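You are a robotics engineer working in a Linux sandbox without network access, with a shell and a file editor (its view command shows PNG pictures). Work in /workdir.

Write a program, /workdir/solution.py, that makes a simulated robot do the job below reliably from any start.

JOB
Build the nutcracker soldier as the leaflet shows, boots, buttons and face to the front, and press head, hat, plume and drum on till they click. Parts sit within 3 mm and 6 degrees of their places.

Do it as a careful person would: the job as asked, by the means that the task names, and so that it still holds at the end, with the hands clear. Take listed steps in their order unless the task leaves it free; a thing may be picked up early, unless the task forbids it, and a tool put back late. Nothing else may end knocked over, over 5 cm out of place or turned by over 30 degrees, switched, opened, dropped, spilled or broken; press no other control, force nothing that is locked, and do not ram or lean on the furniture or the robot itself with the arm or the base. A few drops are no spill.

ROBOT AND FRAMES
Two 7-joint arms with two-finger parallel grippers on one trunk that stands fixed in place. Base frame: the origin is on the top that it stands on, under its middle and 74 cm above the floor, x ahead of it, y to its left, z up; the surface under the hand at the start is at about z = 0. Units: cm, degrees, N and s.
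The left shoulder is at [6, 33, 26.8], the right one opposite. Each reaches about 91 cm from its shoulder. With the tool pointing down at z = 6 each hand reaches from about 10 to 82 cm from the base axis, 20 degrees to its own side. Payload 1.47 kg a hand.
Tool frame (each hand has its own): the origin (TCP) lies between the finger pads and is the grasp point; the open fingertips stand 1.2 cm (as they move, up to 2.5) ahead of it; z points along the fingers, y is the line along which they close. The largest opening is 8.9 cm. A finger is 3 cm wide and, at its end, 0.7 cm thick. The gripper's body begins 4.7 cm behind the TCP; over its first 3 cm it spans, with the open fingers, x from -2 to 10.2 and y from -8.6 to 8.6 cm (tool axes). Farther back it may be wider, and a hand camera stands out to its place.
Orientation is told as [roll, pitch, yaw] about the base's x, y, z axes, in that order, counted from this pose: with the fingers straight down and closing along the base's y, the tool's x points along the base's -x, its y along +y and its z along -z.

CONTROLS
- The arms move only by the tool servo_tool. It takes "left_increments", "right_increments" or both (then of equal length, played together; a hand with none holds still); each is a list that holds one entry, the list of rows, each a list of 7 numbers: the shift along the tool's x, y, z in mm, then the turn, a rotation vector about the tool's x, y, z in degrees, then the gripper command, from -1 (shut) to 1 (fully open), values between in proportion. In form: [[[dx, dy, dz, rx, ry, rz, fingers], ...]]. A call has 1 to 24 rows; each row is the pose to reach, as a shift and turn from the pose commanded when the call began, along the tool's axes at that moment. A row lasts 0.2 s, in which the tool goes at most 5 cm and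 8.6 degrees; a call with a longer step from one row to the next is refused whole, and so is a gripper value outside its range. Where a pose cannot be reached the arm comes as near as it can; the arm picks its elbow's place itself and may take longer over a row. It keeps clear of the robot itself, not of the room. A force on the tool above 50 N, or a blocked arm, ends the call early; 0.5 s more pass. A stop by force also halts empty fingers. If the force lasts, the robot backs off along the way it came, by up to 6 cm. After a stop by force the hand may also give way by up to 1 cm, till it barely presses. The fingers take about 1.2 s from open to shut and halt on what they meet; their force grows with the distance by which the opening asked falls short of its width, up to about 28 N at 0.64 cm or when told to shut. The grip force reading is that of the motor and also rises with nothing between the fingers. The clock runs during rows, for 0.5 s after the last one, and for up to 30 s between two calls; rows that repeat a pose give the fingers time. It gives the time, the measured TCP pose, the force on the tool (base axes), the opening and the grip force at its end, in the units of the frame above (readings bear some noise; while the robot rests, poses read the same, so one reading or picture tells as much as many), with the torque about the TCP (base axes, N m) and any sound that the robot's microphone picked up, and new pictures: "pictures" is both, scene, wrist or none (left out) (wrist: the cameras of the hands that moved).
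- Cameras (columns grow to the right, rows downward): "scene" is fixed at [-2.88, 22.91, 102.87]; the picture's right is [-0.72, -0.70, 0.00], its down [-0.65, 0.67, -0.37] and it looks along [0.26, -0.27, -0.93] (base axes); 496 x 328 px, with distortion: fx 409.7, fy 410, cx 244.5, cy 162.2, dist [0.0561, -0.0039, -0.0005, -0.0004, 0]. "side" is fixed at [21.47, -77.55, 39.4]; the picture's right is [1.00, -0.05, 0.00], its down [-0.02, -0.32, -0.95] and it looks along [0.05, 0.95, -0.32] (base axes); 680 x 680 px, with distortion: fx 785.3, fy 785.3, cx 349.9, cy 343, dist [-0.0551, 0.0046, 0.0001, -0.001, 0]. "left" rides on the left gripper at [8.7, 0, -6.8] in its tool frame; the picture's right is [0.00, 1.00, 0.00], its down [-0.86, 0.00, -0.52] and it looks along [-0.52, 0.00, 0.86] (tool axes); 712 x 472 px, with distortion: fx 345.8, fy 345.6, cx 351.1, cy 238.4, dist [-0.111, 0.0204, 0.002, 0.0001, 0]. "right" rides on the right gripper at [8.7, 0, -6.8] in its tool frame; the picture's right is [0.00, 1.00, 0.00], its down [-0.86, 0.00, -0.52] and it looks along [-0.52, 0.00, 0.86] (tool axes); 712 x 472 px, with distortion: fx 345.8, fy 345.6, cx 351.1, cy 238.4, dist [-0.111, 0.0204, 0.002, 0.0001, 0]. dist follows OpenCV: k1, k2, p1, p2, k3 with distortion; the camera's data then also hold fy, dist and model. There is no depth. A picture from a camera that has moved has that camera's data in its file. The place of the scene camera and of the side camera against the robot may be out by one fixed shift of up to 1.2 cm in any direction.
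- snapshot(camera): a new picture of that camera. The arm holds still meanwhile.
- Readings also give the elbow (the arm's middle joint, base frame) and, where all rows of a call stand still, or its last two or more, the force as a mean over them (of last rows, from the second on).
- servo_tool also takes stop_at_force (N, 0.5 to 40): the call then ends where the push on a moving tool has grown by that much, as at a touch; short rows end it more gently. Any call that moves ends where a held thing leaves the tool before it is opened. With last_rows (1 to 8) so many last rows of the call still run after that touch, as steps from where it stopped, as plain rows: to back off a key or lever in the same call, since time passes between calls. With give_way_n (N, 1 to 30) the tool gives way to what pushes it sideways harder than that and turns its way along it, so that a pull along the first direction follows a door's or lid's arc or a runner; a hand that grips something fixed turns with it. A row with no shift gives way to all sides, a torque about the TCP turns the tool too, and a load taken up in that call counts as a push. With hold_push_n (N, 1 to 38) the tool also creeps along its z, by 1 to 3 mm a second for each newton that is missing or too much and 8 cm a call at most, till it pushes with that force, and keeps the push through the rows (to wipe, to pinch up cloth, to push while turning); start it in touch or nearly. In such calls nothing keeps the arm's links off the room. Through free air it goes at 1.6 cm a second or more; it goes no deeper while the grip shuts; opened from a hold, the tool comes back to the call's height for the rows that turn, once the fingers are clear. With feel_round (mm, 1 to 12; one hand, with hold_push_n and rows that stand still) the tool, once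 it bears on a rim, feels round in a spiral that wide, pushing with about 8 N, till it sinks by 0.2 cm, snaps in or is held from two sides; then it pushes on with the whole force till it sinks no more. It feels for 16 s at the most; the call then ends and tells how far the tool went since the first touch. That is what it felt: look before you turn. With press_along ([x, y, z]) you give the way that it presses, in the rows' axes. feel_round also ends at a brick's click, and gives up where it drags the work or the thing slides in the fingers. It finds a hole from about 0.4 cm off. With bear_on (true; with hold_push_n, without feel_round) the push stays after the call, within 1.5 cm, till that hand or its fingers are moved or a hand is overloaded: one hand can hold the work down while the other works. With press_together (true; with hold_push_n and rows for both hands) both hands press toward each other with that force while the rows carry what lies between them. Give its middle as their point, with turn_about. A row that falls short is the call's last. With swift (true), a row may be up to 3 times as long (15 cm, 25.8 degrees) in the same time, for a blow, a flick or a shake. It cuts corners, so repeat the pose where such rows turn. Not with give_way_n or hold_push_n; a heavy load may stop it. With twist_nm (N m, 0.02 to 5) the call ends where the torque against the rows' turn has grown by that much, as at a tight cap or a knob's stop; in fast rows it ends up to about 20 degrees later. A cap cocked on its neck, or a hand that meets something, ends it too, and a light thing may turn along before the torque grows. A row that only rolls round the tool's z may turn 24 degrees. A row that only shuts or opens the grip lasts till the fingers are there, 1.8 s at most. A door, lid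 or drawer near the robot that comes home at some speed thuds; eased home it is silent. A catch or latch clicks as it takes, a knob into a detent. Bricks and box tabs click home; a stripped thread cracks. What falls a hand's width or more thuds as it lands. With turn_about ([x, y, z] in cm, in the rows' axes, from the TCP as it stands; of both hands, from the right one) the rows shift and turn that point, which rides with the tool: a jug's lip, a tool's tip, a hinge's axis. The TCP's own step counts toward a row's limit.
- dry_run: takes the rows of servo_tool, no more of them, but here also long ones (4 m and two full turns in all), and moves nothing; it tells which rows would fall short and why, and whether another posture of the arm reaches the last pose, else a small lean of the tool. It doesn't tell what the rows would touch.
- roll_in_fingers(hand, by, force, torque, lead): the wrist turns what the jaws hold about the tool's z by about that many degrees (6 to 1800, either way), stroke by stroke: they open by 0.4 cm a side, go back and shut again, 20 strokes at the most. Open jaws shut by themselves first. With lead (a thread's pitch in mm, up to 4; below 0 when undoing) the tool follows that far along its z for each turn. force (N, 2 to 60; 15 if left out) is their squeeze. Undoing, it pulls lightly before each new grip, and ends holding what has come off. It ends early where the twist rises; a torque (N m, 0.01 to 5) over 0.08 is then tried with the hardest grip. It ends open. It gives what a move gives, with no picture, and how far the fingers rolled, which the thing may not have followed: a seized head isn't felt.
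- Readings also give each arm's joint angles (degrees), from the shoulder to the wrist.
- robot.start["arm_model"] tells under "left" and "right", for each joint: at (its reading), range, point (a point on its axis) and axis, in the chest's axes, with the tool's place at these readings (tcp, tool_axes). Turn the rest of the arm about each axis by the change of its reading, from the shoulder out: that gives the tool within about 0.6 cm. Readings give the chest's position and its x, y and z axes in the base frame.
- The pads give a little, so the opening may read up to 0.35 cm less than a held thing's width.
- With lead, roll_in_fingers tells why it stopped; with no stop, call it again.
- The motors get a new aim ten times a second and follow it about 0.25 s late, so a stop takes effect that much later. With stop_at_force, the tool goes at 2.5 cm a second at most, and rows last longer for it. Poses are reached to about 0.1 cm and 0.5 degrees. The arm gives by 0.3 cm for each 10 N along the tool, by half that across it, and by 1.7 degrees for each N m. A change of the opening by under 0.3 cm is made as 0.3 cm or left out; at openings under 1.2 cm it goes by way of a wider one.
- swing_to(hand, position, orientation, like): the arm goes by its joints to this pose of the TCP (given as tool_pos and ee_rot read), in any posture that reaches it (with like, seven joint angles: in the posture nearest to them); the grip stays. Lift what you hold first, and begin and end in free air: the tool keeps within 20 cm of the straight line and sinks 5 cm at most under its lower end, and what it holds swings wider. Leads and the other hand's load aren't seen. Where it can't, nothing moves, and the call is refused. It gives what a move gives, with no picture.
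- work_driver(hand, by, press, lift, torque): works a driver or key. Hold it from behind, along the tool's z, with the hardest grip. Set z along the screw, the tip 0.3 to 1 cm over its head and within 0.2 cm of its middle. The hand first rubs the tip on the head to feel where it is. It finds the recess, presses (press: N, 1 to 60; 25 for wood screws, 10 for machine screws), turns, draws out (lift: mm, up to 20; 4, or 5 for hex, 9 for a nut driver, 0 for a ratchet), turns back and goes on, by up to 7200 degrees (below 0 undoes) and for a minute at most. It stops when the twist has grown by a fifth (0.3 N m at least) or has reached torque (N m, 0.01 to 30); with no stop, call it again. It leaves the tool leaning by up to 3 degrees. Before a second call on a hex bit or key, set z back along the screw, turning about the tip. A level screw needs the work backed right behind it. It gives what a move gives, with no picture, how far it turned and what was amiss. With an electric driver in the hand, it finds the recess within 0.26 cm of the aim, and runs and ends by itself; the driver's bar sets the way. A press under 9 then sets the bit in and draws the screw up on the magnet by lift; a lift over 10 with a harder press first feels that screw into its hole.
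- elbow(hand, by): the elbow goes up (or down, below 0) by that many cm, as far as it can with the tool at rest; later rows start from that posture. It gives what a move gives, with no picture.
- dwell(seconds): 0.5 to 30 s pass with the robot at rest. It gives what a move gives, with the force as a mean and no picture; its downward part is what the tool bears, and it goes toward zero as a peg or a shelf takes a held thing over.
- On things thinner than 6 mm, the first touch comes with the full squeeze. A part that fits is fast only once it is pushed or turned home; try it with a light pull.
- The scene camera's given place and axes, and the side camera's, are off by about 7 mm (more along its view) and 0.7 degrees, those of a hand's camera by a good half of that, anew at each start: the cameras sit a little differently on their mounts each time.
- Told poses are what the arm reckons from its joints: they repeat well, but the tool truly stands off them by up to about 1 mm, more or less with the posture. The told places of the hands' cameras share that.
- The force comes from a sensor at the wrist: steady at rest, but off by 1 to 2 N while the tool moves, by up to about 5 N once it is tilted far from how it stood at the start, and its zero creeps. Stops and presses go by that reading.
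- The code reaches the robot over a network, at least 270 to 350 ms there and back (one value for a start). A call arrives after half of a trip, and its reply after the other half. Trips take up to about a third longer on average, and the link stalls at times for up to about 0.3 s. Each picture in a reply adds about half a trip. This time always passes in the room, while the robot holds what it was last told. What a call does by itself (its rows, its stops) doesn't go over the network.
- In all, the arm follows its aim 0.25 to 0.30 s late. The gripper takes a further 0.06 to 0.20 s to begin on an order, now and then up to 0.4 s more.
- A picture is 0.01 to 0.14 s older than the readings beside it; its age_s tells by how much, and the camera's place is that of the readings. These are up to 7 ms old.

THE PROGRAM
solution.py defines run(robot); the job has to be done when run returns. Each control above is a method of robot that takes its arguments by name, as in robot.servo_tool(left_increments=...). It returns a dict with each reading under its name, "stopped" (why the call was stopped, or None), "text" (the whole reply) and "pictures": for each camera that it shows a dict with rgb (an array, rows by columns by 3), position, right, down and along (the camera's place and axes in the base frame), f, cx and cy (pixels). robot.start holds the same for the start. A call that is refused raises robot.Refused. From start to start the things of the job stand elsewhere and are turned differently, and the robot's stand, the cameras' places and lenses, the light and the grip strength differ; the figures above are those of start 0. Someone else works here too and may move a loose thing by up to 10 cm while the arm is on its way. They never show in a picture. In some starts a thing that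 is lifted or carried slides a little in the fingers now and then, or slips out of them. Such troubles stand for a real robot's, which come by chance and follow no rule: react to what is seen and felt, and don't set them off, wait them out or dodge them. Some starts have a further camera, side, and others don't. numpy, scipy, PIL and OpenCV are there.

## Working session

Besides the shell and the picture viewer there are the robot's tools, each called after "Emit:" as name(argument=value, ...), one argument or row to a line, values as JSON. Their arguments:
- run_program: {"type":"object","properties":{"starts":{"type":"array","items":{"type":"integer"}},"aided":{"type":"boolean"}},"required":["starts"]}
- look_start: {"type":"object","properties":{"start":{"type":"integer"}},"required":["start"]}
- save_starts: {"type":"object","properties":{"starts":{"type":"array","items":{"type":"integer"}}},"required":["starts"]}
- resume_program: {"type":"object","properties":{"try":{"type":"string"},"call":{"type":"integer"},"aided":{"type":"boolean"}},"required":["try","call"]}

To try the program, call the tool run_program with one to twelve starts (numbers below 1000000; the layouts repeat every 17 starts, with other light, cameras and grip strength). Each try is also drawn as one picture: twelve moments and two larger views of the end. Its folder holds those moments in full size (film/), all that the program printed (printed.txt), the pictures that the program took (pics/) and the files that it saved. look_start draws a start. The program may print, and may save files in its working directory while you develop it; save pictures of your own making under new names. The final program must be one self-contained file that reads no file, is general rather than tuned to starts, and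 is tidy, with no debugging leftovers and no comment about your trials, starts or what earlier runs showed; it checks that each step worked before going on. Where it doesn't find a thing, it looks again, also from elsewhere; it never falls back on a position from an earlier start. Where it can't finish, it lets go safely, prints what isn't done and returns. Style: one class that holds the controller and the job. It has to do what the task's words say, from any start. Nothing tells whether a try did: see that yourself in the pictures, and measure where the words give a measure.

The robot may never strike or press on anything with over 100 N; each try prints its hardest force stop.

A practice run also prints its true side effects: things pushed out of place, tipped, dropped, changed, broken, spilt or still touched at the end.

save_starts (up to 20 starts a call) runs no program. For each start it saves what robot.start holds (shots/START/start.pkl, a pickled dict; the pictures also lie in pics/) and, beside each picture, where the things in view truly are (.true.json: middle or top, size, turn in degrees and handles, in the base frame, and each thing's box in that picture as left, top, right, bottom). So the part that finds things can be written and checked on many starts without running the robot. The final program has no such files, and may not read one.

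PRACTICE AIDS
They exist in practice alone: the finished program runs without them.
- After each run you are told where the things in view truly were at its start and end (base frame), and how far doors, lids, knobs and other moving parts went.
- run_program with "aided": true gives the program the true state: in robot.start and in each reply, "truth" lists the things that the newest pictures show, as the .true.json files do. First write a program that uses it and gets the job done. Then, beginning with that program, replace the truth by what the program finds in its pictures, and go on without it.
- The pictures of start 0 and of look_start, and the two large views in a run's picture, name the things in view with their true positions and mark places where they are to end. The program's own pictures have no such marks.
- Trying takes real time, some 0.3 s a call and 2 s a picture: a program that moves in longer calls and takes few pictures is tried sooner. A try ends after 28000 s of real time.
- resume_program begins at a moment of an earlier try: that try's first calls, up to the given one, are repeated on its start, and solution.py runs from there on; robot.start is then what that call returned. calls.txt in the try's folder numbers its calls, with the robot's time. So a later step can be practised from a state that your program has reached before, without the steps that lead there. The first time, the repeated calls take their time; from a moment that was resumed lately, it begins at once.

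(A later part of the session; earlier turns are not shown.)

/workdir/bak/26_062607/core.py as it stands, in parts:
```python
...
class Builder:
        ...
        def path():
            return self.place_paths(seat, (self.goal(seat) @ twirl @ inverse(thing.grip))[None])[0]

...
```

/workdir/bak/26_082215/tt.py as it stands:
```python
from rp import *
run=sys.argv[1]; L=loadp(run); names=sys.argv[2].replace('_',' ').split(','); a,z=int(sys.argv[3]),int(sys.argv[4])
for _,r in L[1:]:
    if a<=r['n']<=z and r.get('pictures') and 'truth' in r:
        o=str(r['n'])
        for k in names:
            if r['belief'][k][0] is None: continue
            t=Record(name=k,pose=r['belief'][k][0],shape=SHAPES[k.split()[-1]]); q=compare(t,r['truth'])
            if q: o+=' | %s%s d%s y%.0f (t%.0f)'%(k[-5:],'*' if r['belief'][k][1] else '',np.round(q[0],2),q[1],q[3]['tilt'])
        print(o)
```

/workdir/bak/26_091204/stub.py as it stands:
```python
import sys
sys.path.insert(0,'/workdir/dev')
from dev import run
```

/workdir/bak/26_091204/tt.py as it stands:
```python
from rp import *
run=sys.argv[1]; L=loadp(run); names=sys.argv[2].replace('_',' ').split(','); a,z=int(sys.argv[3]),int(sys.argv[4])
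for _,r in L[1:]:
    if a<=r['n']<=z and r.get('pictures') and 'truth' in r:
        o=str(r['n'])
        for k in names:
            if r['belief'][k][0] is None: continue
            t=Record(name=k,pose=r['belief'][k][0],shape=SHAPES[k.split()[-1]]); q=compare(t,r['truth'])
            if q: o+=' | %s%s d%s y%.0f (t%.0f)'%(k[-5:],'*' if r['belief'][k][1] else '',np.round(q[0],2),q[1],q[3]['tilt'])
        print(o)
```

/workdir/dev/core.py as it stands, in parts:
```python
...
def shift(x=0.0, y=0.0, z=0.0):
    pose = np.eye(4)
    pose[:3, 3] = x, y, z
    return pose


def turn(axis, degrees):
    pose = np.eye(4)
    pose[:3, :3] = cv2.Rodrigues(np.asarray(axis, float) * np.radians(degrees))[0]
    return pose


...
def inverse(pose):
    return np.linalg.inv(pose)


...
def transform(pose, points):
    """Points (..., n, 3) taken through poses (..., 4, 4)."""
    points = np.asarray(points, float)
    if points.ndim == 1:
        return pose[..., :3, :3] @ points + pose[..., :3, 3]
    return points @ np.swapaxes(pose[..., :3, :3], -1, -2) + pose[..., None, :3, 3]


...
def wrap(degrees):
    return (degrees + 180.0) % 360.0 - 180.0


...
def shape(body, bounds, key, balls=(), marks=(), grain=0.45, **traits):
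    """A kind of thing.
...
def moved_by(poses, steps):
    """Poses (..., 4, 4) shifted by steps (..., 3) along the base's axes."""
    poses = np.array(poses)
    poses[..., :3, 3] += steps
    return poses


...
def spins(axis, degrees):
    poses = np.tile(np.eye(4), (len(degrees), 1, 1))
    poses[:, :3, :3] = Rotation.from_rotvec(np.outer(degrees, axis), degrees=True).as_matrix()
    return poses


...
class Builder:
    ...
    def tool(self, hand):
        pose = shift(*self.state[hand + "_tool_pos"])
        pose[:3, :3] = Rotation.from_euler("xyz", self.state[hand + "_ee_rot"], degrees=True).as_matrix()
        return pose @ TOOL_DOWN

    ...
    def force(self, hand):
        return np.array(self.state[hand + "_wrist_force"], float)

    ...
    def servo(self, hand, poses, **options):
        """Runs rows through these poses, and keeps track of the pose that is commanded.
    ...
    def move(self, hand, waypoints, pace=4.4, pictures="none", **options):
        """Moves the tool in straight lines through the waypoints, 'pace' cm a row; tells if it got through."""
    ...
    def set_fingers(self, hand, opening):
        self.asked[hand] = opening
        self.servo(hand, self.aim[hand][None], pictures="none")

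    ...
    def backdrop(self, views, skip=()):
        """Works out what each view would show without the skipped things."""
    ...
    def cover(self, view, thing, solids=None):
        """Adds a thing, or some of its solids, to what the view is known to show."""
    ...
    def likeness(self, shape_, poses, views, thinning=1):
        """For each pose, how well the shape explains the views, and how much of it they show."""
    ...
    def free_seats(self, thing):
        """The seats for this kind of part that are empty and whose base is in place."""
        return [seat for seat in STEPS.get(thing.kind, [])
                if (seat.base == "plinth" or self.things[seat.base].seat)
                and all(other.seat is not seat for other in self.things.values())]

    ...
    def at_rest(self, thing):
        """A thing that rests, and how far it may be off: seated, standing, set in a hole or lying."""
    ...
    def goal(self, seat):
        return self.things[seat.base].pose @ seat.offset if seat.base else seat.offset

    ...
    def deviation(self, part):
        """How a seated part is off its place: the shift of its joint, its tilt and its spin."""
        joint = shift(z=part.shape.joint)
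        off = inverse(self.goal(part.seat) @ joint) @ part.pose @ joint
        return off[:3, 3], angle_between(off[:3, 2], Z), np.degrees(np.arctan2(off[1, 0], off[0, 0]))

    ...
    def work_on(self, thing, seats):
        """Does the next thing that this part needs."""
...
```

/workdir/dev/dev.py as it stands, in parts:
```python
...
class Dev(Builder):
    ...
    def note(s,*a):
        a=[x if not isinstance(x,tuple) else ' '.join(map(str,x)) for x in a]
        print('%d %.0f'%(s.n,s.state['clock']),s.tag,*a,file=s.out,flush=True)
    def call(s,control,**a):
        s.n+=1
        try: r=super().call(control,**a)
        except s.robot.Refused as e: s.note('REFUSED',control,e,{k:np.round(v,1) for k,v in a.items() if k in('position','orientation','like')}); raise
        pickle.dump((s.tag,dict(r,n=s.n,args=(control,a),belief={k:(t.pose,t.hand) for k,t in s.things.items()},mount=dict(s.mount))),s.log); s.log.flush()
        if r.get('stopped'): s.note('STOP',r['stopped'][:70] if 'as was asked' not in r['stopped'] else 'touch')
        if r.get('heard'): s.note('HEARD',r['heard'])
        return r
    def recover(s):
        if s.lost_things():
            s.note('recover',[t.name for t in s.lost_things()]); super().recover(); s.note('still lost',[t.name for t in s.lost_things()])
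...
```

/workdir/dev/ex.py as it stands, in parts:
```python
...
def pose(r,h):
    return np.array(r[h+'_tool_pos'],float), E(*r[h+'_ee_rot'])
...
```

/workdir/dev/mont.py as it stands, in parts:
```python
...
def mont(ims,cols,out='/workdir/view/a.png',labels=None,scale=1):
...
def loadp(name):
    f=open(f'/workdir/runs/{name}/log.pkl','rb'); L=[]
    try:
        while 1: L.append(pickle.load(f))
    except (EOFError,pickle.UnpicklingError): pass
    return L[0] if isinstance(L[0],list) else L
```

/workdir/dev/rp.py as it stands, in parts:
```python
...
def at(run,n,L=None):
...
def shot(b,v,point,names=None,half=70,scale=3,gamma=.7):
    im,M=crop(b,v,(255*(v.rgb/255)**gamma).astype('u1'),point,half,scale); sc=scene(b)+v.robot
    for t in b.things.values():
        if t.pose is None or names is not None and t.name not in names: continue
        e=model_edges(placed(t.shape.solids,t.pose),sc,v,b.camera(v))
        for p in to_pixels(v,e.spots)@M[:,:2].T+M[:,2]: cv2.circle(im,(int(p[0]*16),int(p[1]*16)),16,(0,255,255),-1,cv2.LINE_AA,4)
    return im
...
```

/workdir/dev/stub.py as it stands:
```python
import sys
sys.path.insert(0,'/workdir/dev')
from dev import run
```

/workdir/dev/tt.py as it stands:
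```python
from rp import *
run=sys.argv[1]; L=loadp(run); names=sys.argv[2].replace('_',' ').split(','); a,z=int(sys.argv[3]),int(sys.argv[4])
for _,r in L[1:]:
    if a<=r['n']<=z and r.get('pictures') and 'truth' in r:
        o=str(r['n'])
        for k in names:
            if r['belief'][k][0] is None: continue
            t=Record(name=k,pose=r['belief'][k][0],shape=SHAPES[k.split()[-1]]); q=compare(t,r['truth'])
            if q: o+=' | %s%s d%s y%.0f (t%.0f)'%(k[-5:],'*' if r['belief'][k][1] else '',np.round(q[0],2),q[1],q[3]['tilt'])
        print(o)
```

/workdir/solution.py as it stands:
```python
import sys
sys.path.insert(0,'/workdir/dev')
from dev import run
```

```bash
cd /workdir/dev;  export OMP_NUM_THREADS=1 OPENBLAS_NUM_THREADS=1; python tt.py 019_start10 head,coat,plinth 286 300; python - <<'E'
from rp import *
run='019_start10'
L=loadp(run); ims=[];lab=[]
for n in (290,291,296):
    b,v,r=at(run,n,L); t=b.things['coat']
    c=transform(t.pose,(0,0,6.5))
    ims.append(shot(b,v,c,['coat','head','plinth','one arm','other arm'],215,1)); lab.append(str(n))
mont(ims,3,labels=lab)
E
```

```text
287 | head* d[ 0.02 -0.04  0.04] y0 (t90) | coat d[-0.03 -0.06 -0.01] y-0 (t0) | linth d[ 0.01  0.01 -0.01] y-0 (t0)
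290 | head* d[ 0.04 -0.05 -0.02] y5 (t0) | coat d[-0.03 -0.06 -0.01] y-0 (t0) | linth d[ 0.01  0.01 -0.01] y-0 (t0)
291 | head* d[ 0.04 -0.07 -0.08] y5 (t0) | coat d[-0.01 -0.12 -0.01] y-0 (t0) | linth d[ 0.03 -0.04 -0.01] y-0 (t0)
294 | head* d[-0.06 -0.03  0.07] y4 (t59) | coat d[-0.03 -0.08 -0.02] y-0 (t0) | linth d[-0.    0.   -0.02] y-0 (t0)
295 | head* d[-0.03 -0.04  0.02] y7 (t44) | coat d[-0.03 -0.08 -0.02] y-0 (t0) | linth d[-0.    0.   -0.02] y-0 (t0)
296 | head* d[-0.03  0.03  0.87] y10 (t2) | coat d[-0.08 -0.06 -0.02] y-0 (t0) | linth d[-0.04  0.   -0.02] y-0 (t0)
299 | head* d[ 0.74 -0.81  0.51] y9 (t60) | coat d[-0.04 -0.16 -0.02] y-0 (t0) | linth d[-0.   -0.08 -0.02] y-0 (t0)
300 | head* d[1.01 0.08 0.76] y11 (t45) | coat d[-0.04 -0.16 -0.02] y-0 (t0) | linth d[-0.   -0.08 -0.02] y-0 (t0)
```

View /workdir/view/a.png

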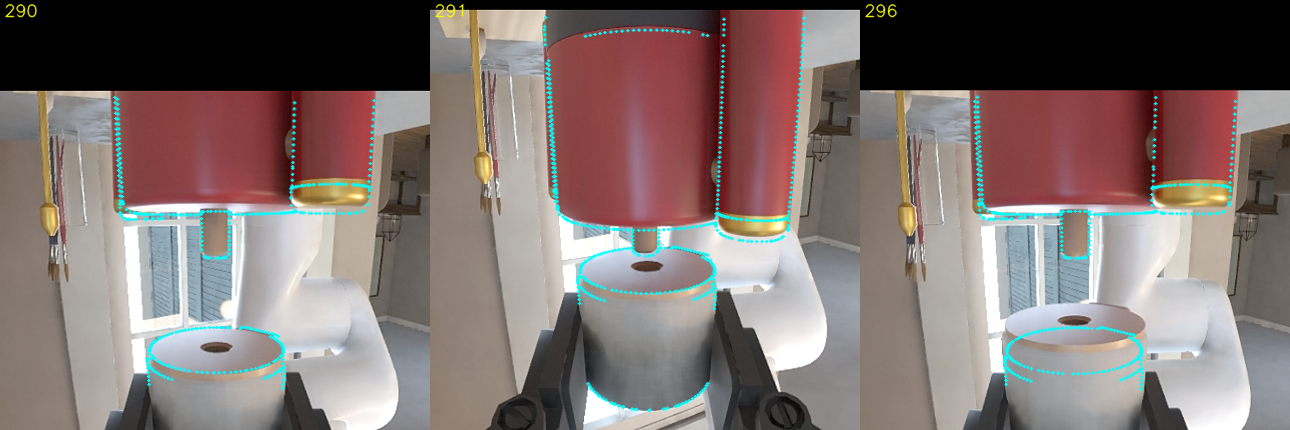

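```bash
cd /workdir/runs; for s in 0 1 3 5 6 10 11 12; do echo == $s; for a in "one arm" "other arm"; do grep -E "audit $a" 019_start$s/notes.txt | sed -E 's/^([0-9]+) ([0-9]+) .*audit (one|other) arm /\2s /' | awk '{printf "%s | ", $0}' | sed 's/  */ /g' | cut -c1-330; echo; done; done; grep slide 019_start6/notes.txt | cut -c1-140
```

```text
== 0
910s 0.85 [ 0.03 0.01 -0.03] t 0.7 s 0.0 0.14 | 1297s 0.90 [ 0.19 -0.02 -0.05] t 2.2 s 0.0 0.67 | 1322s 0.84 [ 0.18 -0.02 -0.03] t 2.1 s 0.0 0.62 | 

688s 0.93 [-0.05 -0.02 -0. ] t 0.5 s -0.0 0.17 | 1297s 0.92 [ 0.12 0.01 -0.04] t 1.3 s 0.0 0.41 | 1322s 0.80 [ 0.01 0.01 -0.02] t 0.5 s -0.0 0.08 | 

== 1
592s 0.98 [ 0.01 -0.02 -0.02] t 0.5 s 0.0 0.10 | 972s 0.90 [ 0.15 0. -0.04] t 2.5 s -0.0 0.50 | 

676s 0.96 [ 0.01 0.02 -0.02] t 0.6 s 0.0 0.11 | 972s 0.90 [ 0.11 -0.01 -0.02] t 2.1 s 0.0 0.39 | 

== 3
529s 0.96 [-0.01 -0.03 -0.02] t 0.2 s 0.0 0.11 | 912s 0.93 [ 0.2 -0.03 -0.05] t 2.1 s 0.0 0.69 | 952s 0.96 [ 0.19 -0.02 -0.03] t 2.2 s 0.0 0.64 | 969s 0.97 [ 0.2 -0.03 -0.05] t 2.0 s 0.0 0.69 | 

581s 0.98 [ 0.04 0.03 -0.05] t 0.2 s -0.0 0.22 | 912s 0.95 [ 0.24 0.02 -0.06] t 2.0 s -0.0 0.84 | 930s 0.99 [ 0.25 0.01 -0.06] t 2.4 s 0.0 0.84 | 938s 0.98 [ 0.25 0.05 -0.1 ] t 2.4 s 0.0 0.92 | 945s 0.98 [ 0.25 0.04 -0.08] t 2.4 s 0.0 0.89 | 952s 0.98 [ 0.25 0.04 -0.08] t 2.4 s 0.0 0.90 | 969s 0.96 [ 0.26 0.06 -0.11] t 2.4 s 0.0

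== 5
487s 0.91 [-0. -0.01 -0.02] t 0.2 s -0.0 0.09 | 824s 0.82 [ 0.2 0. -0.03] t 1.7 s -0.0 0.66 | 871s 0.87 [ 0.23 0. -0.06] t 2.1 s -0.0 0.80 | 880s 0.88 [ 0.25 0.01 -0.07] t 2.6 s -0.0 0.88 | 888s 0.87 [ 0.25 0.02 -0.06] t 2.4 s 0.0 0.86 | 896s 0.89 [ 0.22 0.02 -0.06] t 2.0 s -0.0 0.77 | 903s 0.84 [ 0.23 0.01 -0.05] t 2.3 s -0.0 0

549s 0.95 [ 0.01 -0.03 -0. ] t 0.3 s 0.0 0.10 | 824s 0.87 [ 0.16 -0.02 -0.03] t 2.1 s 0.0 0.53 | 871s 0.92 [ 0.12 -0.01 -0.03] t 1.4 s 0.0 0.42 | 903s 0.90 [ 0.14 -0.02 -0.03] t 2.1 s 0.0 0.48 | 

== 6
634s 0.95 [ 0.19 -0.02 -0.07] t 2.4 s -0.0 0.67 | 994s 0.95 [ 0.26 0.01 -0.05] t 1.9 s -0.0 0.87 | 1013s 0.91 [ 0.29 -0.01 -0.06] t 2.5 s -0.0 0.98 | 1023s 0.94 [ 0.29 -0.02 -0.08] t 2.7 s -0.0 1.01 | 1034s 0.92 [ 0.27 0.01 -0.07] t 2.0 s 0.0 0.92 | 1082s 1.00 [ 0.29 0.02 -0.08] t 2.4 s 0.0 1.01 | 1143s 0.99 [ 0.29 0.02 -0.08] t

694s 0.99 [ 0.01 -0.01 -0.01] t 0.7 s -0.0 0.11 | 994s 0.92 [ 0.17 -0.02 -0.06] t 2.5 s 0.0 0.60 | 1082s 0.96 [ 0.17 -0.02 -0.05] t 2.4 s 0.0 0.58 | 1143s 0.94 [ 0.16 -0.01 -0.05] t 2.5 s 0.1 0.57 | 

== 10
723s 0.96 [-0. -0.01 0. ] t 0.2 s 0.0 0.03 | 963s 0.78 [ 0. 0. -0.05] t 0.7 s 0.0 0.15 | 982s 0.49 [-0.02 -0. -0.02] t 0.3 s 0.0 0.09 | 1314s 0.90 [ 0.2 -0.01 -0.03] t 2.3 s 0.0 0.69 | 

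872s 0.96 [ 0.22 0. -0.05] t 2.3 s 0.0 0.75 | 963s 0.95 [ 0.23 -0. -0.02] t 2.2 s 0.0 0.77 | 982s 0.62 [ 0.18 -0. -0.02] t 1.6 s 0.1 0.59 | 1314s 0.95 [ 0.23 0.01 -0.03] t 2.0 s 0.1 0.76 | 

== 11
790s 0.93 [ 0.07 -0.03 -0.03] t 2.1 s 0.0 0.34 | 1170s 0.95 [ 0.15 0.02 -0.06] t 1.6 s 0.0 0.53 | 

860s 0.96 [ 0. 0.03 -0.06] t 0.1 s 0.0 0.21 | 1170s 0.98 [ 0.18 0.01 -0.07] t 2.0 s 0.0 0.62 | 

== 12
367s 0.96 [-0.01 -0.02 -0.02] t 0.4 s 0.0 0.09 | 713s 0.95 [ 0.17 -0. -0.06] t 2.0 s 0.0 0.59 | 

441s 0.95 [ 0.01 0. -0.02] t 0.3 s 0.0 0.07 | 713s 0.99 [ 0.17 0. -0.06] t 2.2 s -0.0 0.60 | 

185 615 one arm slide 1.2 1.41 [ 0.14 -0.01  0.04 -0.    1.16 -0.01] [-0.1 -0.2  0. ]
186 617 one arm slide 0.8 0.95 [ 0.07 -0.03  0.02 -0.03  0.54 -0.  ] [-0.1 -0.1 -0.4]
187 619 one arm slide 0.35 0.49 [ 0.1  -0.01  0.03  0.11  0.87 -0.03] [ 0.  -0.2 -0.1]
188 621 one arm slide -0.1 0.02 [ 0.05 -0.    0.08  0.09  0.66 -0.01] [-0.2 -0.4 -0.8]
206 676 other arm slide 1.2 1.34 [-0.07 -0.02  0.03  0.02 -0.59 -0.  ] [ 0.2  0.2 -0.2]
207 678 other arm slide 0.8 0.92 [-0.05  0.01  0.03 -0.19 -0.62  0.  ] [ 0.3  0.1 -0.4]
208 681 other arm slide 0.35 0.42 [-0.01  0.01  0.04 -0.02 -0.75 -0.01] [ 0.2  0.2 -0.7]
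209 683 other arm slide -0.1 0.01 [-0.04  0.01  0.05 -0.08 -0.7  -0.02] [ 0.1  0.  -0.1]
```

```bash
cd /workdir/dev;  export OMP_NUM_THREADS=1 OPENBLAS_NUM_THREADS=1; ls /workdir/runs/019_start5/cp*; cat e8.py; python - <<'E'
from rp import *
ims=[];lab=[]
for run,n in (('019_start5',240),('019_start1',290),('019_start11',348),('019_start5',247)):
    b,v,r=at(run,n); im=cv2.resize(v.rgb,None,fx=.9,fy=.9); ims.append(im); lab.append(run+' '+str(n))
mont(ims,2,labels=lab)
E
```

```text
/workdir/runs/019_start5/cp119.pkl
/workdir/runs/019_start5/cp142.pkl
/workdir/runs/019_start5/cp163.pkl
/workdir/runs/019_start5/cp182.pkl
/workdir/runs/019_start5/cp196.pkl
/workdir/runs/019_start5/cp212.pkl
/workdir/runs/019_start5/cp231.pkl
/workdir/runs/019_start5/cp247.pkl
/workdir/runs/019_start5/cp266.pkl
/workdir/runs/019_start5/cp268.pkl
/workdir/runs/019_start5/cp270.pkl
/workdir/runs/019_start5/cp272.pkl
/workdir/runs/019_start5/cp274.pkl
/workdir/runs/019_start5/cp278.pkl
/workdir/runs/019_start5/cp28.pkl
/workdir/runs/019_start5/cp280.pkl
/workdir/runs/019_start5/cp282.pkl
/workdir/runs/019_start5/cp284.pkl
/workdir/runs/019_start5/cp286.pkl
/workdir/runs/019_start5/cp58.pkl
/workdir/runs/019_start5/cp78.pkl
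/workdir/runs/019_start5/cp89.pkl
/workdir/runs/019_start5/cp97.pkl
from dev import *
import dev
class E(Dev):
    def tilt(s,hand):
        r=s.call('snapshot',camera='scene'); T={q['name']:q for q in r['truth']}; q=T.get('gilt staff'); P=s.things['plinth'].pose
        return q and '%s t%d'%(transform(inverse(P),q['centre'])-[-5.6,-1.2,8.3],q['tilt'])
    def let_go(s,thing,pose):
        hand,thing.hand=thing.hand,None; s.shift_stack(thing,pose); m=s.mode; a=s.tilt(hand); f=s.force(hand)
        if m=='lift': s.move(hand,[moved_by(s.aim[hand],0.2*Z)],pace=.1)
        if m=='slow':
            o=s.opening(hand); rows=[[0,0,0,0,0,0,2*x/8.9-1] for x in np.linspace(0.3,1.7,10)]; s.call('servo_tool',**{hand+'_increments':[rows]},pictures='none')
        s.set_fingers(hand,thing.shape.width+(2.5 if m=='wide' else RELEASE)); b=s.tilt(hand); s.back_off(hand,6.0); c=s.tilt(hand)
        s.note('TRIAL',m,f,a,'|',b,'|',c)
    def build(s):
        t=s.things['staff']; s.mode='plain'
        while not t.seat: s.work_on(t,s.free_seats(t)); s.recover()
        for k in range(16):
            s.mode=('plain','lift','slow','wide')[k%4]; s.straighten(t); s.recover()
            v=s.views_of(transform(t.pose,(0,0,7)),np.degrees(np.arctan2(*s.things['plinth'].pose[1::-1,1]))+np.array([-25,25]),35,22); s.backdrop(v)
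            s.fit([s.at_rest(s.things['plinth'])],v,(8,4,2)); s.fit([s.at_rest(t)],v,(12,8,4,2)); t.views=v; s.note('seen',transform(inverse(s.things['plinth'].pose)@t.pose,(0,0,7.8))-[-5.6,-1.2,8.3])
def run(robot): dev.run(robot,E)
```

View /workdir/view/a.png

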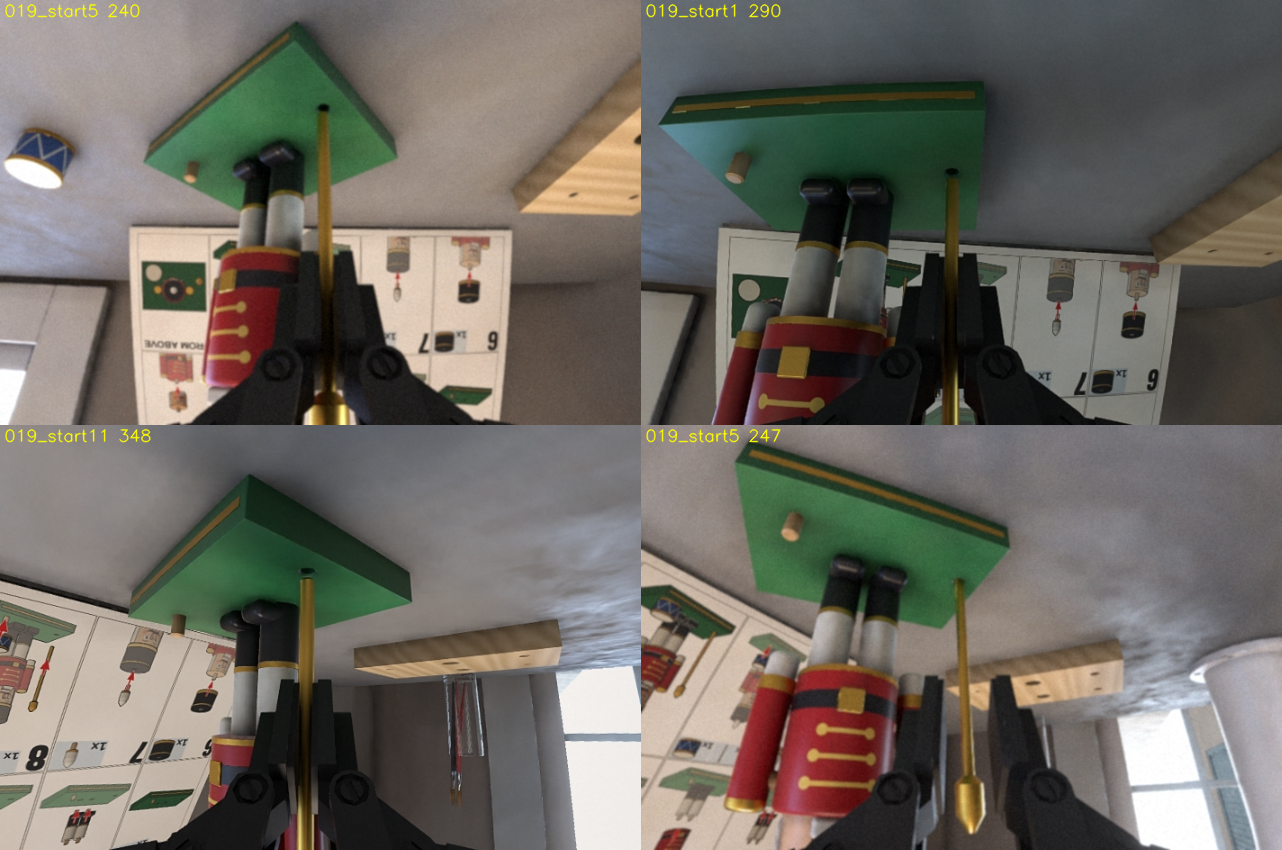

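```bash
cd /workdir/runs; grep -E "TRIAL|seen" 017_start2/notes.txt | cut -c1-170 | head -20; cat ../dev/e9.py | head -30; cat ../dev/e6.py
```

```text
255 788 survey TRIAL plain [-0.4  0.2  0.5] [ 0.05 -0.05 -0.11] t1 | [ 0.15  0.12 -0.11] t3 | [ 0.15  0.12 -0.11] t3
262 813 survey seen [ 0.24  0.22 -0.11]
278 844 survey TRIAL lift [-1.2  0.4  0.2] [ 0.02  0.03 -0.01] t0 | [ 0.02  0.03 -0.11] t1 | [ 0.02  0.03 -0.11] t1
283 859 survey seen [ 0.04  0.04 -0.09]
285 870 survey seen [ 0.05  0.06 -0.11]
300 906 survey TRIAL wide [-1.9  1.3  1.1] [-0.01  0.08 -0.11] t0 | [ 0.07  0.02 -0.11] t0 | [ 0.07  0.02 -0.11] t0
304 914 survey seen [ 0.01  0.02 -0.14]
311 935 survey seen [-0.    0.05 -0.15]
315 950 survey seen [ 0.04 -0.05 -0.1 ]
341 1041 survey seen [ 0.05 -0.01 -0.11]
367 1132 survey seen [ 0.05 -0.05 -0.1 ]
393 1222 survey seen [ 0.05 -0.03 -0.12]
419 1313 survey seen [ 0.06 -0.04 -0.12]
445 1404 survey seen [ 0.06 -0.02 -0.11]
471 1495 survey seen [ 0.06 -0.02 -0.12]
497 1586 survey seen [ 0.05 -0.01 -0.13]
523 1677 survey seen [ 0.05 -0.03 -0.11]
549 1768 survey seen [ 0.06 -0.04 -0.12]
575 1858 survey seen [ 0.06 -0.05 -0.11]
from dev import *
import dev,core
def run(robot):
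    b=Dev(robot); pickle.dump(robot.start,open('start.pkl','wb')); out=[]
    s=8 if any(abs(q['centre'][0]-16.6)<.11 and abs(q['centre'][1]-32.3)<.11 for q in robot.start['truth']) else 6
    for k,p in pickle.load(open(f'/workdir/dev/lay{s}.pkl','rb')).items(): b.things[k].pose=p
    for hand in HANDS: b.move(hand,[moved_by(b.aim[hand],max(37-b.aim[hand][2,3],0.1)*Z)])
    for hand in HANDS: b.park(hand)
    t=min([b.things['one leg'],b.things['other leg']],key=lambda t:t.pose[0,3])
    G,own=grasp_choices(t.shape,t.pose); ok=np.isfinite(own); G=G[ok]; T=t.pose@G
    core.SELF_MARGIN=0; k=np.flatnonzero(np.isfinite(b.tightness(T,t,GAPE,0.12))); k=k[np.random.default_rng(0).permutation(len(k))[:110]]
    for hand in HANDS:
        b.set_fingers(hand,3.7)
        for i in k:
            st=inverse(b.aim[hand])@T[i:i+1]; rows=np.hstack([10*st[:,:3,3],rotation_vector(st),[[2*3.7/8.9-1]]]).tolist()
            try: r=robot.dry_run(**{hand+'_increments':[rows]})
            except robot.Refused as e: r={'text':str(e)}
            out.append((hand,T[i],G[i],r['text']))
    pickle.dump(out,open('out.pkl','wb'))
from dev import *
import dev
class E(Dev):
    def put(s,thing,seats):
        hand=thing.hand; seat,twirl=s.carry_to(thing,seats); rng=np.random.default_rng(1)
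        for trial in range(12):
            r=(0.07,0.14,0.21)[trial%3]; off=turn(Z,rng.uniform(0,360))[:3,0]*r
            for mode in 'BCD':
                home=s.line_up(thing,seat,twirl,off)
                if home is None: s.note('no line'); raise SystemError
                p0=s.things['plinth'].pose[:2,3].copy(); rest=s.force(hand)
                s.move(hand,[moved_by(home,(seat.depth-0.45)*Z)],pace=0.15,stop_at_force=8 if mode=='B' else 3)
                h0=s.short_of(thing,seat)
                if h0>1 and mode=='C':
                    a=s.aim[hand]; k=np.arange(1,23)
                    steps=np.column_stack([np.cos(k*.6),np.sin(k*.6),0*k])*(0.16*np.minimum(1,np.minimum(k,22-k)/3))[:,None]-np.outer(np.minimum(0.04*k+0.06,0.2)+0.006*k,Z)
                    s.servo(hand,moved_by([a]*len(k),steps),pictures='none',stop_at_force=14)
                if h0>1 and mode=='D':
                    a=s.aim[hand]; k=np.arange(1,23)
                    steps=np.column_stack([np.cos(k*.6),np.sin(k*.6),0*k])*(0.16*np.minimum(1,np.minimum(k,22-k)/3))[:,None]
                    s.servo(hand,moved_by([a]*len(k),steps),pictures='none',hold_push_n=3,press_along=(a[:3,:3].T@-Z).tolist())
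                h1=s.short_of(thing,seat); f=s.force(hand)-rest
                s.move(hand,s.place_paths(seat,home[None])[0,1:2],pace=0.3,pictures='wrist')
                v=s.observe(hand); s.check_base(seat,v)
                s.note('TRIAL',mode,r,'h %.2f %.2f'%(h0,h1),f,'plinth',s.things['plinth'].pose[:2,3]-p0,untwist(inverse(thing.taken)@thing.grip))
        raise SystemError
def run(robot): dev.run(robot,E)
```

```bash
cd /workdir/dev; cat > e10.py <<'E'
from dev import *
import dev
class E(Dev):
    def lean(s):
        r=s.call('snapshot',camera='side' if 'side' in s.first['pictures'] else s.h); T={q['name']:q for q in r['truth']}; q=T.get('gilt staff')
        if q is None: r=s.call('snapshot',camera=s.h); q={q['name']:q for q in r['truth']}['gilt staff']
        return (np.array(q['centre'])-s.mid)*[1,1,0],q['tilt']
    def let_go(s,thing,pose):
        hand=s.h=thing.hand; thing.hand=None; s.mid=transform(pose,(0,0,7.8)); s.mid+=s.lean()[0]
        home=pose@inverse(thing.grip); foot=pose[:3,3]+0.4*Z; modes='plain lift1 lift4 push1 push2 guide wide'.split()
        s.move(hand,[moved_by(home,0.3*Z)],pace=.15); rest=s.force(hand)
        for k in range(70):
            m=modes[k%7]
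            if m in('plain','guide','wide'): s.move(hand,[moved_by(home,-0.1*Z)],pace=.15,stop_at_force=4)
            if m=='lift1': s.move(hand,[moved_by(home,0.1*Z)],pace=.15)
            if m=='lift4': s.move(hand,[moved_by(home,0.4*Z)],pace=.15)
            if m[:4]=='push':
                s.move(hand,[home],pace=.15); s.servo(hand,np.array([s.aim[hand]]*8),pictures='none',hold_push_n=float(np.clip(int(m[4])+rest[2],1,9)),press_along=(-home[2,:3]).tolist())
            f=s.force(hand)-rest; z=s.tool(hand)[2,3]-home[2,3]
            if m=='guide': s.set_fingers(hand,0.85)
            s.set_fingers(hand,3.1 if m=='wide' else 1.7); s.call('dwell',seconds=1.0); d,t=s.lean()
            y=home[:3,1]; x=np.cross(y,Z); s.note('TRIAL',m,np.array([f@x,f@y,f[2]]),'z %.2f'%z,np.array([d@x,d@y]),'t',t)
            lx=0 if t<2 else np.clip(d@x/np.linalg.norm(d)*min(t,3.2),-3.2,3.2)
            R=shift(*foot)@turn(np.cross(Z,x),lx)@shift(*-foot); s.move(hand,[R@home],pace=.3); s.set_fingers(hand,0.0)
            s.move(hand,[moved_by(home,0.3*Z)],pace=.15); rest=s.force(hand)
        raise SystemError
    def build(s):
        t=s.things['staff']
        while not t.seat: s.work_on(t,s.free_seats(t)); s.recover()
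def run(robot): dev.run(robot,E)
E
echo "019_start5 231" > resume.txt; sed 's/from dev import run/from e10 import run/' stub.py > ../solution.py
```

```text
(no output)
```

Emit:
resume_program(
  try="019_start5",
  call=231,
  aided=true,
)

```text
start 5: the program ran to its end; ended at 1405 s after 420 calls; force stops 0; side effects: none; picture: runs/020_start5/film.png
truly, at the start (base frame, cm): nutcracker plinth middle [35.5, -1.6, 1.6], turned -51.0 degrees; booted leg middle [18.5, 26.1, 2.3], turned 108.0 degrees; booted leg middle [45.1, 18.5, 4.8], turned 63.0 degrees; soldier coat middle [31.8, -35.5, 3.9], turned -39.0 degrees; soldier arm middle [15.0, 4.2, 3.7], turned -111.0 degrees; soldier arm middle [17.7, 17.1, 3.7], turned -109.0 degrees; gilt staff middle [38.1, 22.3, 8.3], turned -90.0 degrees; soldier head middle [24.2, -16.5, 2.6], turned -78.0 degrees; soldier hat middle [21.1, -6.4, 1.9], turned -91.0 degrees; hat plume middle [38.2, 28.3, 3.2], turned -90.0 degrees; toy drum middle [36.0, -18.3, 1.4], turned -80.0 degrees; nutcracker leaflet middle [58.3, 2.9, 13.3], turned -89.0 degrees; drying rack middle [31.1, 25.4, 1.2], turned -90.0 degrees; art brush middle [39.0, 48.2, 12.6], turned -72.0 degrees; art brush middle [40.0, 48.8, 12.6], turned -40.0 degrees; art brush middle [40.5, 50.5, 12.6], turned 8.0 degrees
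truly, at the end (base frame, cm): nutcracker plinth middle [35.2, -1.5, 1.6], turned -49.0 degrees; booted leg middle [36.2, -2.3, 5.3], turned -49.0 degrees; booted leg middle [34.5, -0.3, 5.3], turned -53.0 degrees; soldier coat middle [35.8, -0.9, 12.7], turned -49.0 degrees; soldier arm middle [37.6, -3.1, 11.6], turned -50.0 degrees; soldier arm middle [33.9, 1.4, 11.6], turned 130.0 degrees; gilt staff middle [31.0, 2.0, 8.2], turned 119.0 degrees; soldier head middle [35.6, -1.1, 17.8], turned -50.0 degrees; soldier hat middle [35.8, -0.9, 20.9], turned -96.0 degrees; hat plume middle [35.8, -0.9, 23.6], turned 44.0 degrees; toy drum middle [36.0, -18.3, 1.4], turned -80.0 degrees; drying rack middle [31.1, 25.4, 1.2], turned -90.0 degrees; nutcracker leaflet middle [58.3, 2.9, 13.3], turned -89.0 degrees
 106, in densify
    spin = rotation_vector(step)
  File "/workdir/dev/core.py", line 80, in rotation_vector
    flat = Rotation.from_matrix(pose[..., :3, :3].reshape(-1, 3, 3)).as_rotvec(degrees=True)
           ~~~~~~~~~~~~~~~~~~~~^^^^^^^^^^^^^^^^^^^^^^^^^^^^^^^^^^^^^
  File "scipy/spatial/transform/_rotation.pyx", line 1159, in scipy.spatial.transform._rotation.Rotation.from_matrix
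    u, s, vh = gufunc(a, signature=signature)
               ~~~~~~^^^^^^^^^^^^^^^^^^^^^^^^
    raise LinAlgError("SVD did not converge")
numpy.linalg.LinAlgError: SVD did not converge

real 583 cpu 7 mem 148
```

```bash
cd /workdir/runs; grep TRIAL 020*/notes.txt | cut -d' ' -f5- | sort -s -k1,1
```

```text
guide [-0.2  0.2  3. ] z -0.04 [0. 0.] t 0
guide [-0.09  0.5   0.5 ] z -0.05 [-0.1  0. ] t 1
guide [-0.11 -0.5  -0.1 ] z -0.09 [-0.4  0.1] t 2
guide [ 0. -0.  2.] z -0.04 [0.2 0.1] t 3
guide [-0.  -0.1  0.6] z -0.04 [0. 0.] t 1
guide [-0.  -0.4  0.1] z -0.03 [-0.1  0. ] t 0
guide [0.2 0.2 1.1] z -0.07 [ 0.1 -0. ] t 2
guide [-0.2 -0.2  2.7] z -0.03 [0. 0.] t 3
lift1 [-0.2  0.2 -0.1] z 0.08 [-0.2 -0.2] t 2
lift1 [ 0.1 -0.1  0.1] z 0.09 [ 0.4 -0. ] t 3
lift1 [ 0.2 -0.1  0.5] z 0.13 [ 0.1 -0. ] t 2
lift1 [-0.2 -0.1  0.4] z 0.16 [ 0.2 -0. ] t 3
lift1 [-0.3 -0.1  0.3] z 0.06 [-0.4 -0.2] t 2
lift1 [-0.1 -0.1 -0.4] z 0.15 [ 0.2 -0. ] t 3
lift1 [-0.7   0.21  0.3 ] z 0.14 [-0.1  0. ] t 0
lift1 [-0.5   0.01  0.  ] z 0.11 [ 0.1 -0. ] t 3
lift4 [ 0.3 -0.2  0.1] z 0.44 [ 0.3 -0. ] t 3
lift4 [0.2 0.2 0.1] z 0.36 [ 0.3 -0.1] t 3
lift4 [-0.2 -0.1  0.5] z 0.33 [ 0.1 -0. ] t 2
lift4 [-0.5   0.31  0.  ] z 0.46 [ 0.2 -0. ] t 3
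lift4 [-0.2  0.1 -0.2] z 0.44 [ 0.1 -0. ] t 2
lift4 [-0.2  0.1 -0.1] z 0.40 [0.  0.1] t 2
lift4 [-0.1  0.3 -0.1] z 0.38 [-0.3  0.1] t 2
lift4 [-0.2 -0.1  0. ] z 0.39 [ 0.1 -0. ] t 3
plain [ 0.29 -0.5   0.1 ] z 0.03 [ 0.3 -0.2] t 3
plain [0.2 0.3 0.3] z 0.02 [ 0.1 -0.1] t 1
plain [-0.39  0.6   3.  ] z -0.00 [0.1 0.3] t 3
plain [-0.11 -0.5   0.2 ] z -0.06 [ 0.2 -0. ] t 3
plain [-0.4 -0.4  1.7] z -0.03 [-0.2  0. ] t 0
plain [-0.5   0.01  1.  ] z -0.04 [-0.  -0.1] t 1
plain [-0.4 -0.1  0.8] z -0.01 [ 0.2 -0.3] t 3
plain [-0.59  0.8   3.1 ] z -0.05 [-0.1 -0.2] t 2
push1 [-0.5   0.21  0.3 ] z -0.03 [ 0.2 -0.2] t 3
push1 [0.1 0.4 0.4] z 0.02 [ 0.1 -0. ] t 2
push1 [0.2 0.2 0.6] z -0.05 [-0.2 -0.3] t 3
push1 [ 0.  -0.   0.3] z 0.05 [-0.5   0.11] t 3
push1 [-0.59  1.    3.  ] z 0.07 [-0.1  0. ] t 1
push1 [-0.1 -0.1  0.4] z 0.02 [ 0.2 -0. ] t 3
push1 [-0.21 -0.5   0.2 ] z -0.02 [0.2 0.2] t 3
push1 [-0.69  0.61  2.3 ] z 0.04 [ 0.1 -0. ] t 3
push2 [0.1 0.1 3.2] z -0.02 [-0.  -0.3] t 3
push2 [ 0.  -0.   0.6] z -0.01 [ 0.3 -0. ] t 3
push2 [0.01 1.1  3.2 ] z -0.06 [ 0.2 -0. ] t 3
push2 [0.01 0.6  2.7 ] z -0.10 [ 0.1 -0. ] t 2
push2 [0.81 0.89 3.  ] z -0.04 [-0.6  -0.09] t 3
push2 [0.4  0.29 2.9 ] z -0.01 [-0.1 -0.2] t 1
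push2 [0.3  0.09 2.7 ] z -0.07 [ 0.2 -0.2] t 3
push2 [-0.39  0.6   2.6 ] z 0.01 [0.1 0.1] t 4
wide [-0.2  0.2  0.7] z -0.08 [0.  0.4] t 3
wide [-0.1  0.   0.4] z -0.07 [0.1 0.3] t 3
wide [-0.  -0.1  0.4] z -0.02 [-0.4 -0.1] t 2
wide [-0.6   0.01  0.4 ] z -0.01 [-0.1 -0.3] t 2
wide [0.2 0.1 0.9] z 0.07 [-0.2  0. ] t 0
wide [0.3 0.2 0.5] z -0.05 [0.3 0.1] t 3
wide [ 0.3  -0.01  2.6 ] z -0.03 [-0.4  0. ] t 1
```

```bash
cd /workdir/dev; cp stub.py ../solution.py; export OMP_NUM_THREADS=1 OPENBLAS_NUM_THREADS=1; cat > au.py <<'E'
"""collect audit situations: (builder state, views, truth) -> pickles"""
from rp import *
import re
def audits(pattern,kinds):
    for f in sorted(glob.glob(f'/workdir/runs/{pattern}*')):
        run=os.path.basename(f); L=None; done=set()
        for l in open(f+'/notes.txt'):
            m=re.match(r'(\d+) \d+ (.*) audit (.*?) (\d\.\d\d) \[(.*)\] t (\S+) s (\S+)',l)
            if not m or m[3].split()[-1] not in kinds: continue
            L=L or loadp(run); n=int(m[1]); ns=[r['n'] for _,r in L[1:] if r['n']<=n and r.get('pictures')][-2:]
            if n-ns[0]>8: continue
            v0=at(run,ns[0],L)[1]; b,v1,r=at(run,ns[1],L); t=b.things[m[3]]
            if t.seat is None:
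                t.seat=min(STEPS[t.kind],key=lambda s:np.linalg.norm(b.goal(s)[:3,3]-t.pose[:3,3]))
            yield run,n,b,t,[v0,v1],r['truth'],m
E
cat > q19.py <<'E'
from au import *
for run,n,b,t,V,T,m in (x for p in sys.argv[1:] for x in audits(p,['leg'])):
    P=[q for q in T if q['name']=='nutcracker plinth']; Q=[q for q in T if q['name']=='booted leg']
    if not P or not Q: continue
    q=min(Q,key=lambda q:np.linalg.norm(np.array(q['centre'])-transform(t.pose,(0,-.5,4.8))))
    b.backdrop(V); b.fit([b.at_rest(b.things['plinth'])],V,(8,4,2)); g=b.goal(t.seat); true=wrap(q['yaw']-np.degrees(np.arctan2(g[1,0],g[0,0])))
    if abs(true)>25: continue
    t.pose=g@turn(Z,round(true)); r=b.at_rest(t); r.slack[5]=.01; b.fit([r],V,(4,2)); p=t.pose@turn(Z,-round(true))
    b.backdrop(V,skip=[t.name])
    for v in V: b.cover(v,t,t.shape.body)
    A=np.arange(-30,31,1.); me=b.likeness(t.shape.marks,p@spins(Z,A),V)[0]; me=ndimage.gaussian_filter1d(me,2)
    t.pose=p@turn(Z,true); b.fit([b.at_rest(t)],V,(3,2)); e=b.deviation(t)[2]
    print(run,n,m[2],'true %.1f logged %.1f colour %.1f edge-from-true %.1f'%(true,float(m[7])-true,A[me.argmax()]-true,e-true),flush=True)
E
(python q19.py 019 > /tmp/a1 &  python q19.py 014 > /tmp/a2; wait); cat /tmp/a1 /tmp/a2 | awk '{print}' > /tmp/a; python - <<'E'
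import numpy as np,re
R=[(l,[float(x) for x in re.findall(r'(?:logged|colour|from-true) (\S+)',l)]) for l in open('/tmp/a')]
for nm,sel in(('own',lambda l:'leg true' in l),('other',lambda l:'leg true' not in l)):
    A=np.array([a for l,a in R if sel(l)]); print(nm,len(A),'rms',np.sqrt((A**2).mean(0)).round(1),'max',np.abs(A).max(0))
for l,a in R:
    if max(map(abs,a))>3: print(l.strip())
E
```

```text
own 53 rms [2.2 3.4 0.9] max [10.1  7.9  2.4]
other 78 rms [9.7 4.4 1.1] max [61.3 11.2  3. ]
019_start0 128 one leg true -0.5 logged 10.1 colour -3.5 edge-from-true -1.4
019_start0 139 one leg true -9.5 logged -0.3 colour -4.5 edge-from-true -0.1
019_start0 150 one leg true 0.5 logged 9.0 colour -1.5 edge-from-true -0.9
019_start0 161 one leg true -9.5 logged -0.3 colour -3.5 edge-from-true -0.1
019_start0 417 next true -0.8 logged -1.5 colour 3.8 edge-from-true -0.7
019_start0 424 next true -8.9 logged 4.1 colour -2.1 edge-from-true 2.8
019_start1 313 next true -0.1 logged -0.6 colour 5.1 edge-from-true -0.5
019_start10 55 one leg true -1.6 logged 0.6 colour 3.6 edge-from-true 0.4
019_start10 295 head true -1.5 logged -1.1 colour 3.5 edge-from-true 0.6
019_start10 300 head true -1.5 logged 2.0 colour 4.5 edge-from-true 1.8
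019_start10 300 head true 1.5 logged 0.7 colour -4.5 edge-from-true 0.7
019_start11 380 next true 0.2 logged -0.5 colour -5.2 edge-from-true -0.6
019_start11 380 next true 1.2 logged 0.7 colour 4.8 edge-from-true 0.5
019_start12 238 next true -0.5 logged 0.5 colour 3.5 edge-from-true 0.4
019_start12 238 next true 0.5 logged -0.5 colour 4.5 edge-from-true -0.3
019_start3 297 next true 0.2 logged -33.9 colour -3.2 edge-from-true -1.3
019_start3 297 next true 0.2 logged 0.0 colour 4.8 edge-from-true 0.1
019_start3 299 one leg true 0.0 logged 0.5 colour -7.0 edge-from-true -0.4
019_start3 307 next true 0.1 logged -2.2 colour -8.1 edge-from-true -1.8
019_start3 307 next true 0.1 logged 61.3 colour 7.9 edge-from-true -0.6
019_start3 309 other leg true 0.1 logged 0.8 colour 7.9 edge-from-true 0.4
019_start3 311 next true 0.2 logged -2.3 colour -6.2 edge-from-true -1.9
019_start5 78 other leg true 0.8 logged 3.7 colour 5.2 edge-from-true 2.4
019_start5 89 other leg true -4.2 logged 3.5 colour 6.2 edge-from-true 2.1
019_start5 268 next true 0.2 logged 3.3 colour -0.2 edge-from-true 0.4
019_start5 268 next true -3.8 logged 2.9 colour 5.8 edge-from-true 2.8
019_start5 278 next true 0.4 logged -2.3 colour -5.4 edge-from-true -1.6
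019_start5 286 next true -3.7 logged 2.1 colour 3.7 edge-from-true 1.3
019_start6 154 other leg true -0.2 logged -2.2 colour -7.8 edge-from-true -2.0
019_start6 331 next true -1.2 logged -5.0 colour 2.2 edge-from-true 0.2
019_start6 333 one leg true -1.1 logged -2.6 colour 5.1 edge-from-true -1.9
019_start6 376 next true -1.2 logged -2.6 colour 3.2 edge-from-true -0.3
019_start8 157 other leg true -0.3 logged 1.5 colour 3.3 edge-from-true 0.9
019_start8 212 coat true -2.3 logged -0.5 colour -3.7 edge-from-true -0.2
019_start8 212 coat true -0.3 logged 1.1 colour 4.3 edge-from-true 1.0
014_start1 130 other leg true -0.2 logged 2.2 colour -3.8 edge-from-true -1.2
014_start1 185 coat true -0.2 logged 0.7 colour 3.2 edge-from-true 0.7
014_start1 440 next true -0.2 logged -0.2 colour 4.2 edge-from-true -0.1
014_start14 174 one leg true 0.2 logged 0.5 colour 3.8 edge-from-true 0.4
014_start14 390 drum true 1.6 logged 2.1 colour 6.4 edge-from-true 1.5
014_start14 390 drum true 0.6 logged -3.9 colour -6.6 edge-from-true -3.0
014_start14 414 next true 1.6 logged 1.1 colour 5.4 edge-from-true 1.0
014_start14 414 next true 0.6 logged -2.4 colour -3.6 edge-from-true -1.9
014_start15 67 other leg true 1.0 logged -0.8 colour -7.0 edge-from-true -0.7
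014_start15 238 next true 1.7 logged 47.0 colour 4.3 edge-from-true -0.3
014_start15 240 one leg true 1.6 logged 1.7 colour 6.4 edge-from-true 1.5
014_start15 242 next true 1.6 logged 0.2 colour 7.4 edge-from-true -0.1
014_start16 146 other leg true -0.6 logged 1.2 colour 4.6 edge-from-true 1.1
014_start16 442 drum true -0.8 logged -1.6 colour -11.2 edge-from-true -0.2
014_start16 455 next true -0.3 logged 0.2 colour -3.7 edge-from-true 0.4
014_start2 80 one leg true -1.0 logged 0.6 colour -6.0 edge-from-true 0.6
014_start2 280 next true -0.8 logged -1.5 colour -8.2 edge-from-true -1.3
014_start2 280 next true 0.2 logged 0.4 colour 4.8 edge-from-true 0.2
014_start3 295 coat true 2.4 logged 0.0 colour -3.4 edge-from-true -0.1
014_start3 498 next true 1.4 logged 0.5 colour 4.6 edge-from-true 0.3
014_start4 317 next true 2.2 logged 0.8 colour 9.8 edge-from-true 0.9
014_start6 206 other leg true -0.8 logged 2.0 colour -4.2 edge-from-true -0.1
014_start6 279 head true -0.6 logged -0.5 colour -6.4 edge-from-true -0.5
014_start6 282 head true -0.7 logged -0.4 colour -3.3 edge-from-true -0.4
014_start6 431 next true -0.8 logged -3.4 colour 0.8 edge-from-true 2.0
014_start6 431 next true -0.8 logged 0.2 colour -3.2 edge-from-true 0.1
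014_start9 113 other leg true -0.7 logged 1.6 colour 3.7 edge-from-true 1.4
014_start9 173 other arm true 0.2 logged -0.8 colour -10.2 edge-from-true -0.7
014_start9 173 other arm true -0.8 logged -0.3 colour 5.8 edge-from-true -0.2
014_start9 204 head true 0.4 logged -1.2 colour -7.4 edge-from-true -1.0
014_start9 204 head true 0.4 logged -1.1 colour 6.6 edge-from-true -0.8
```

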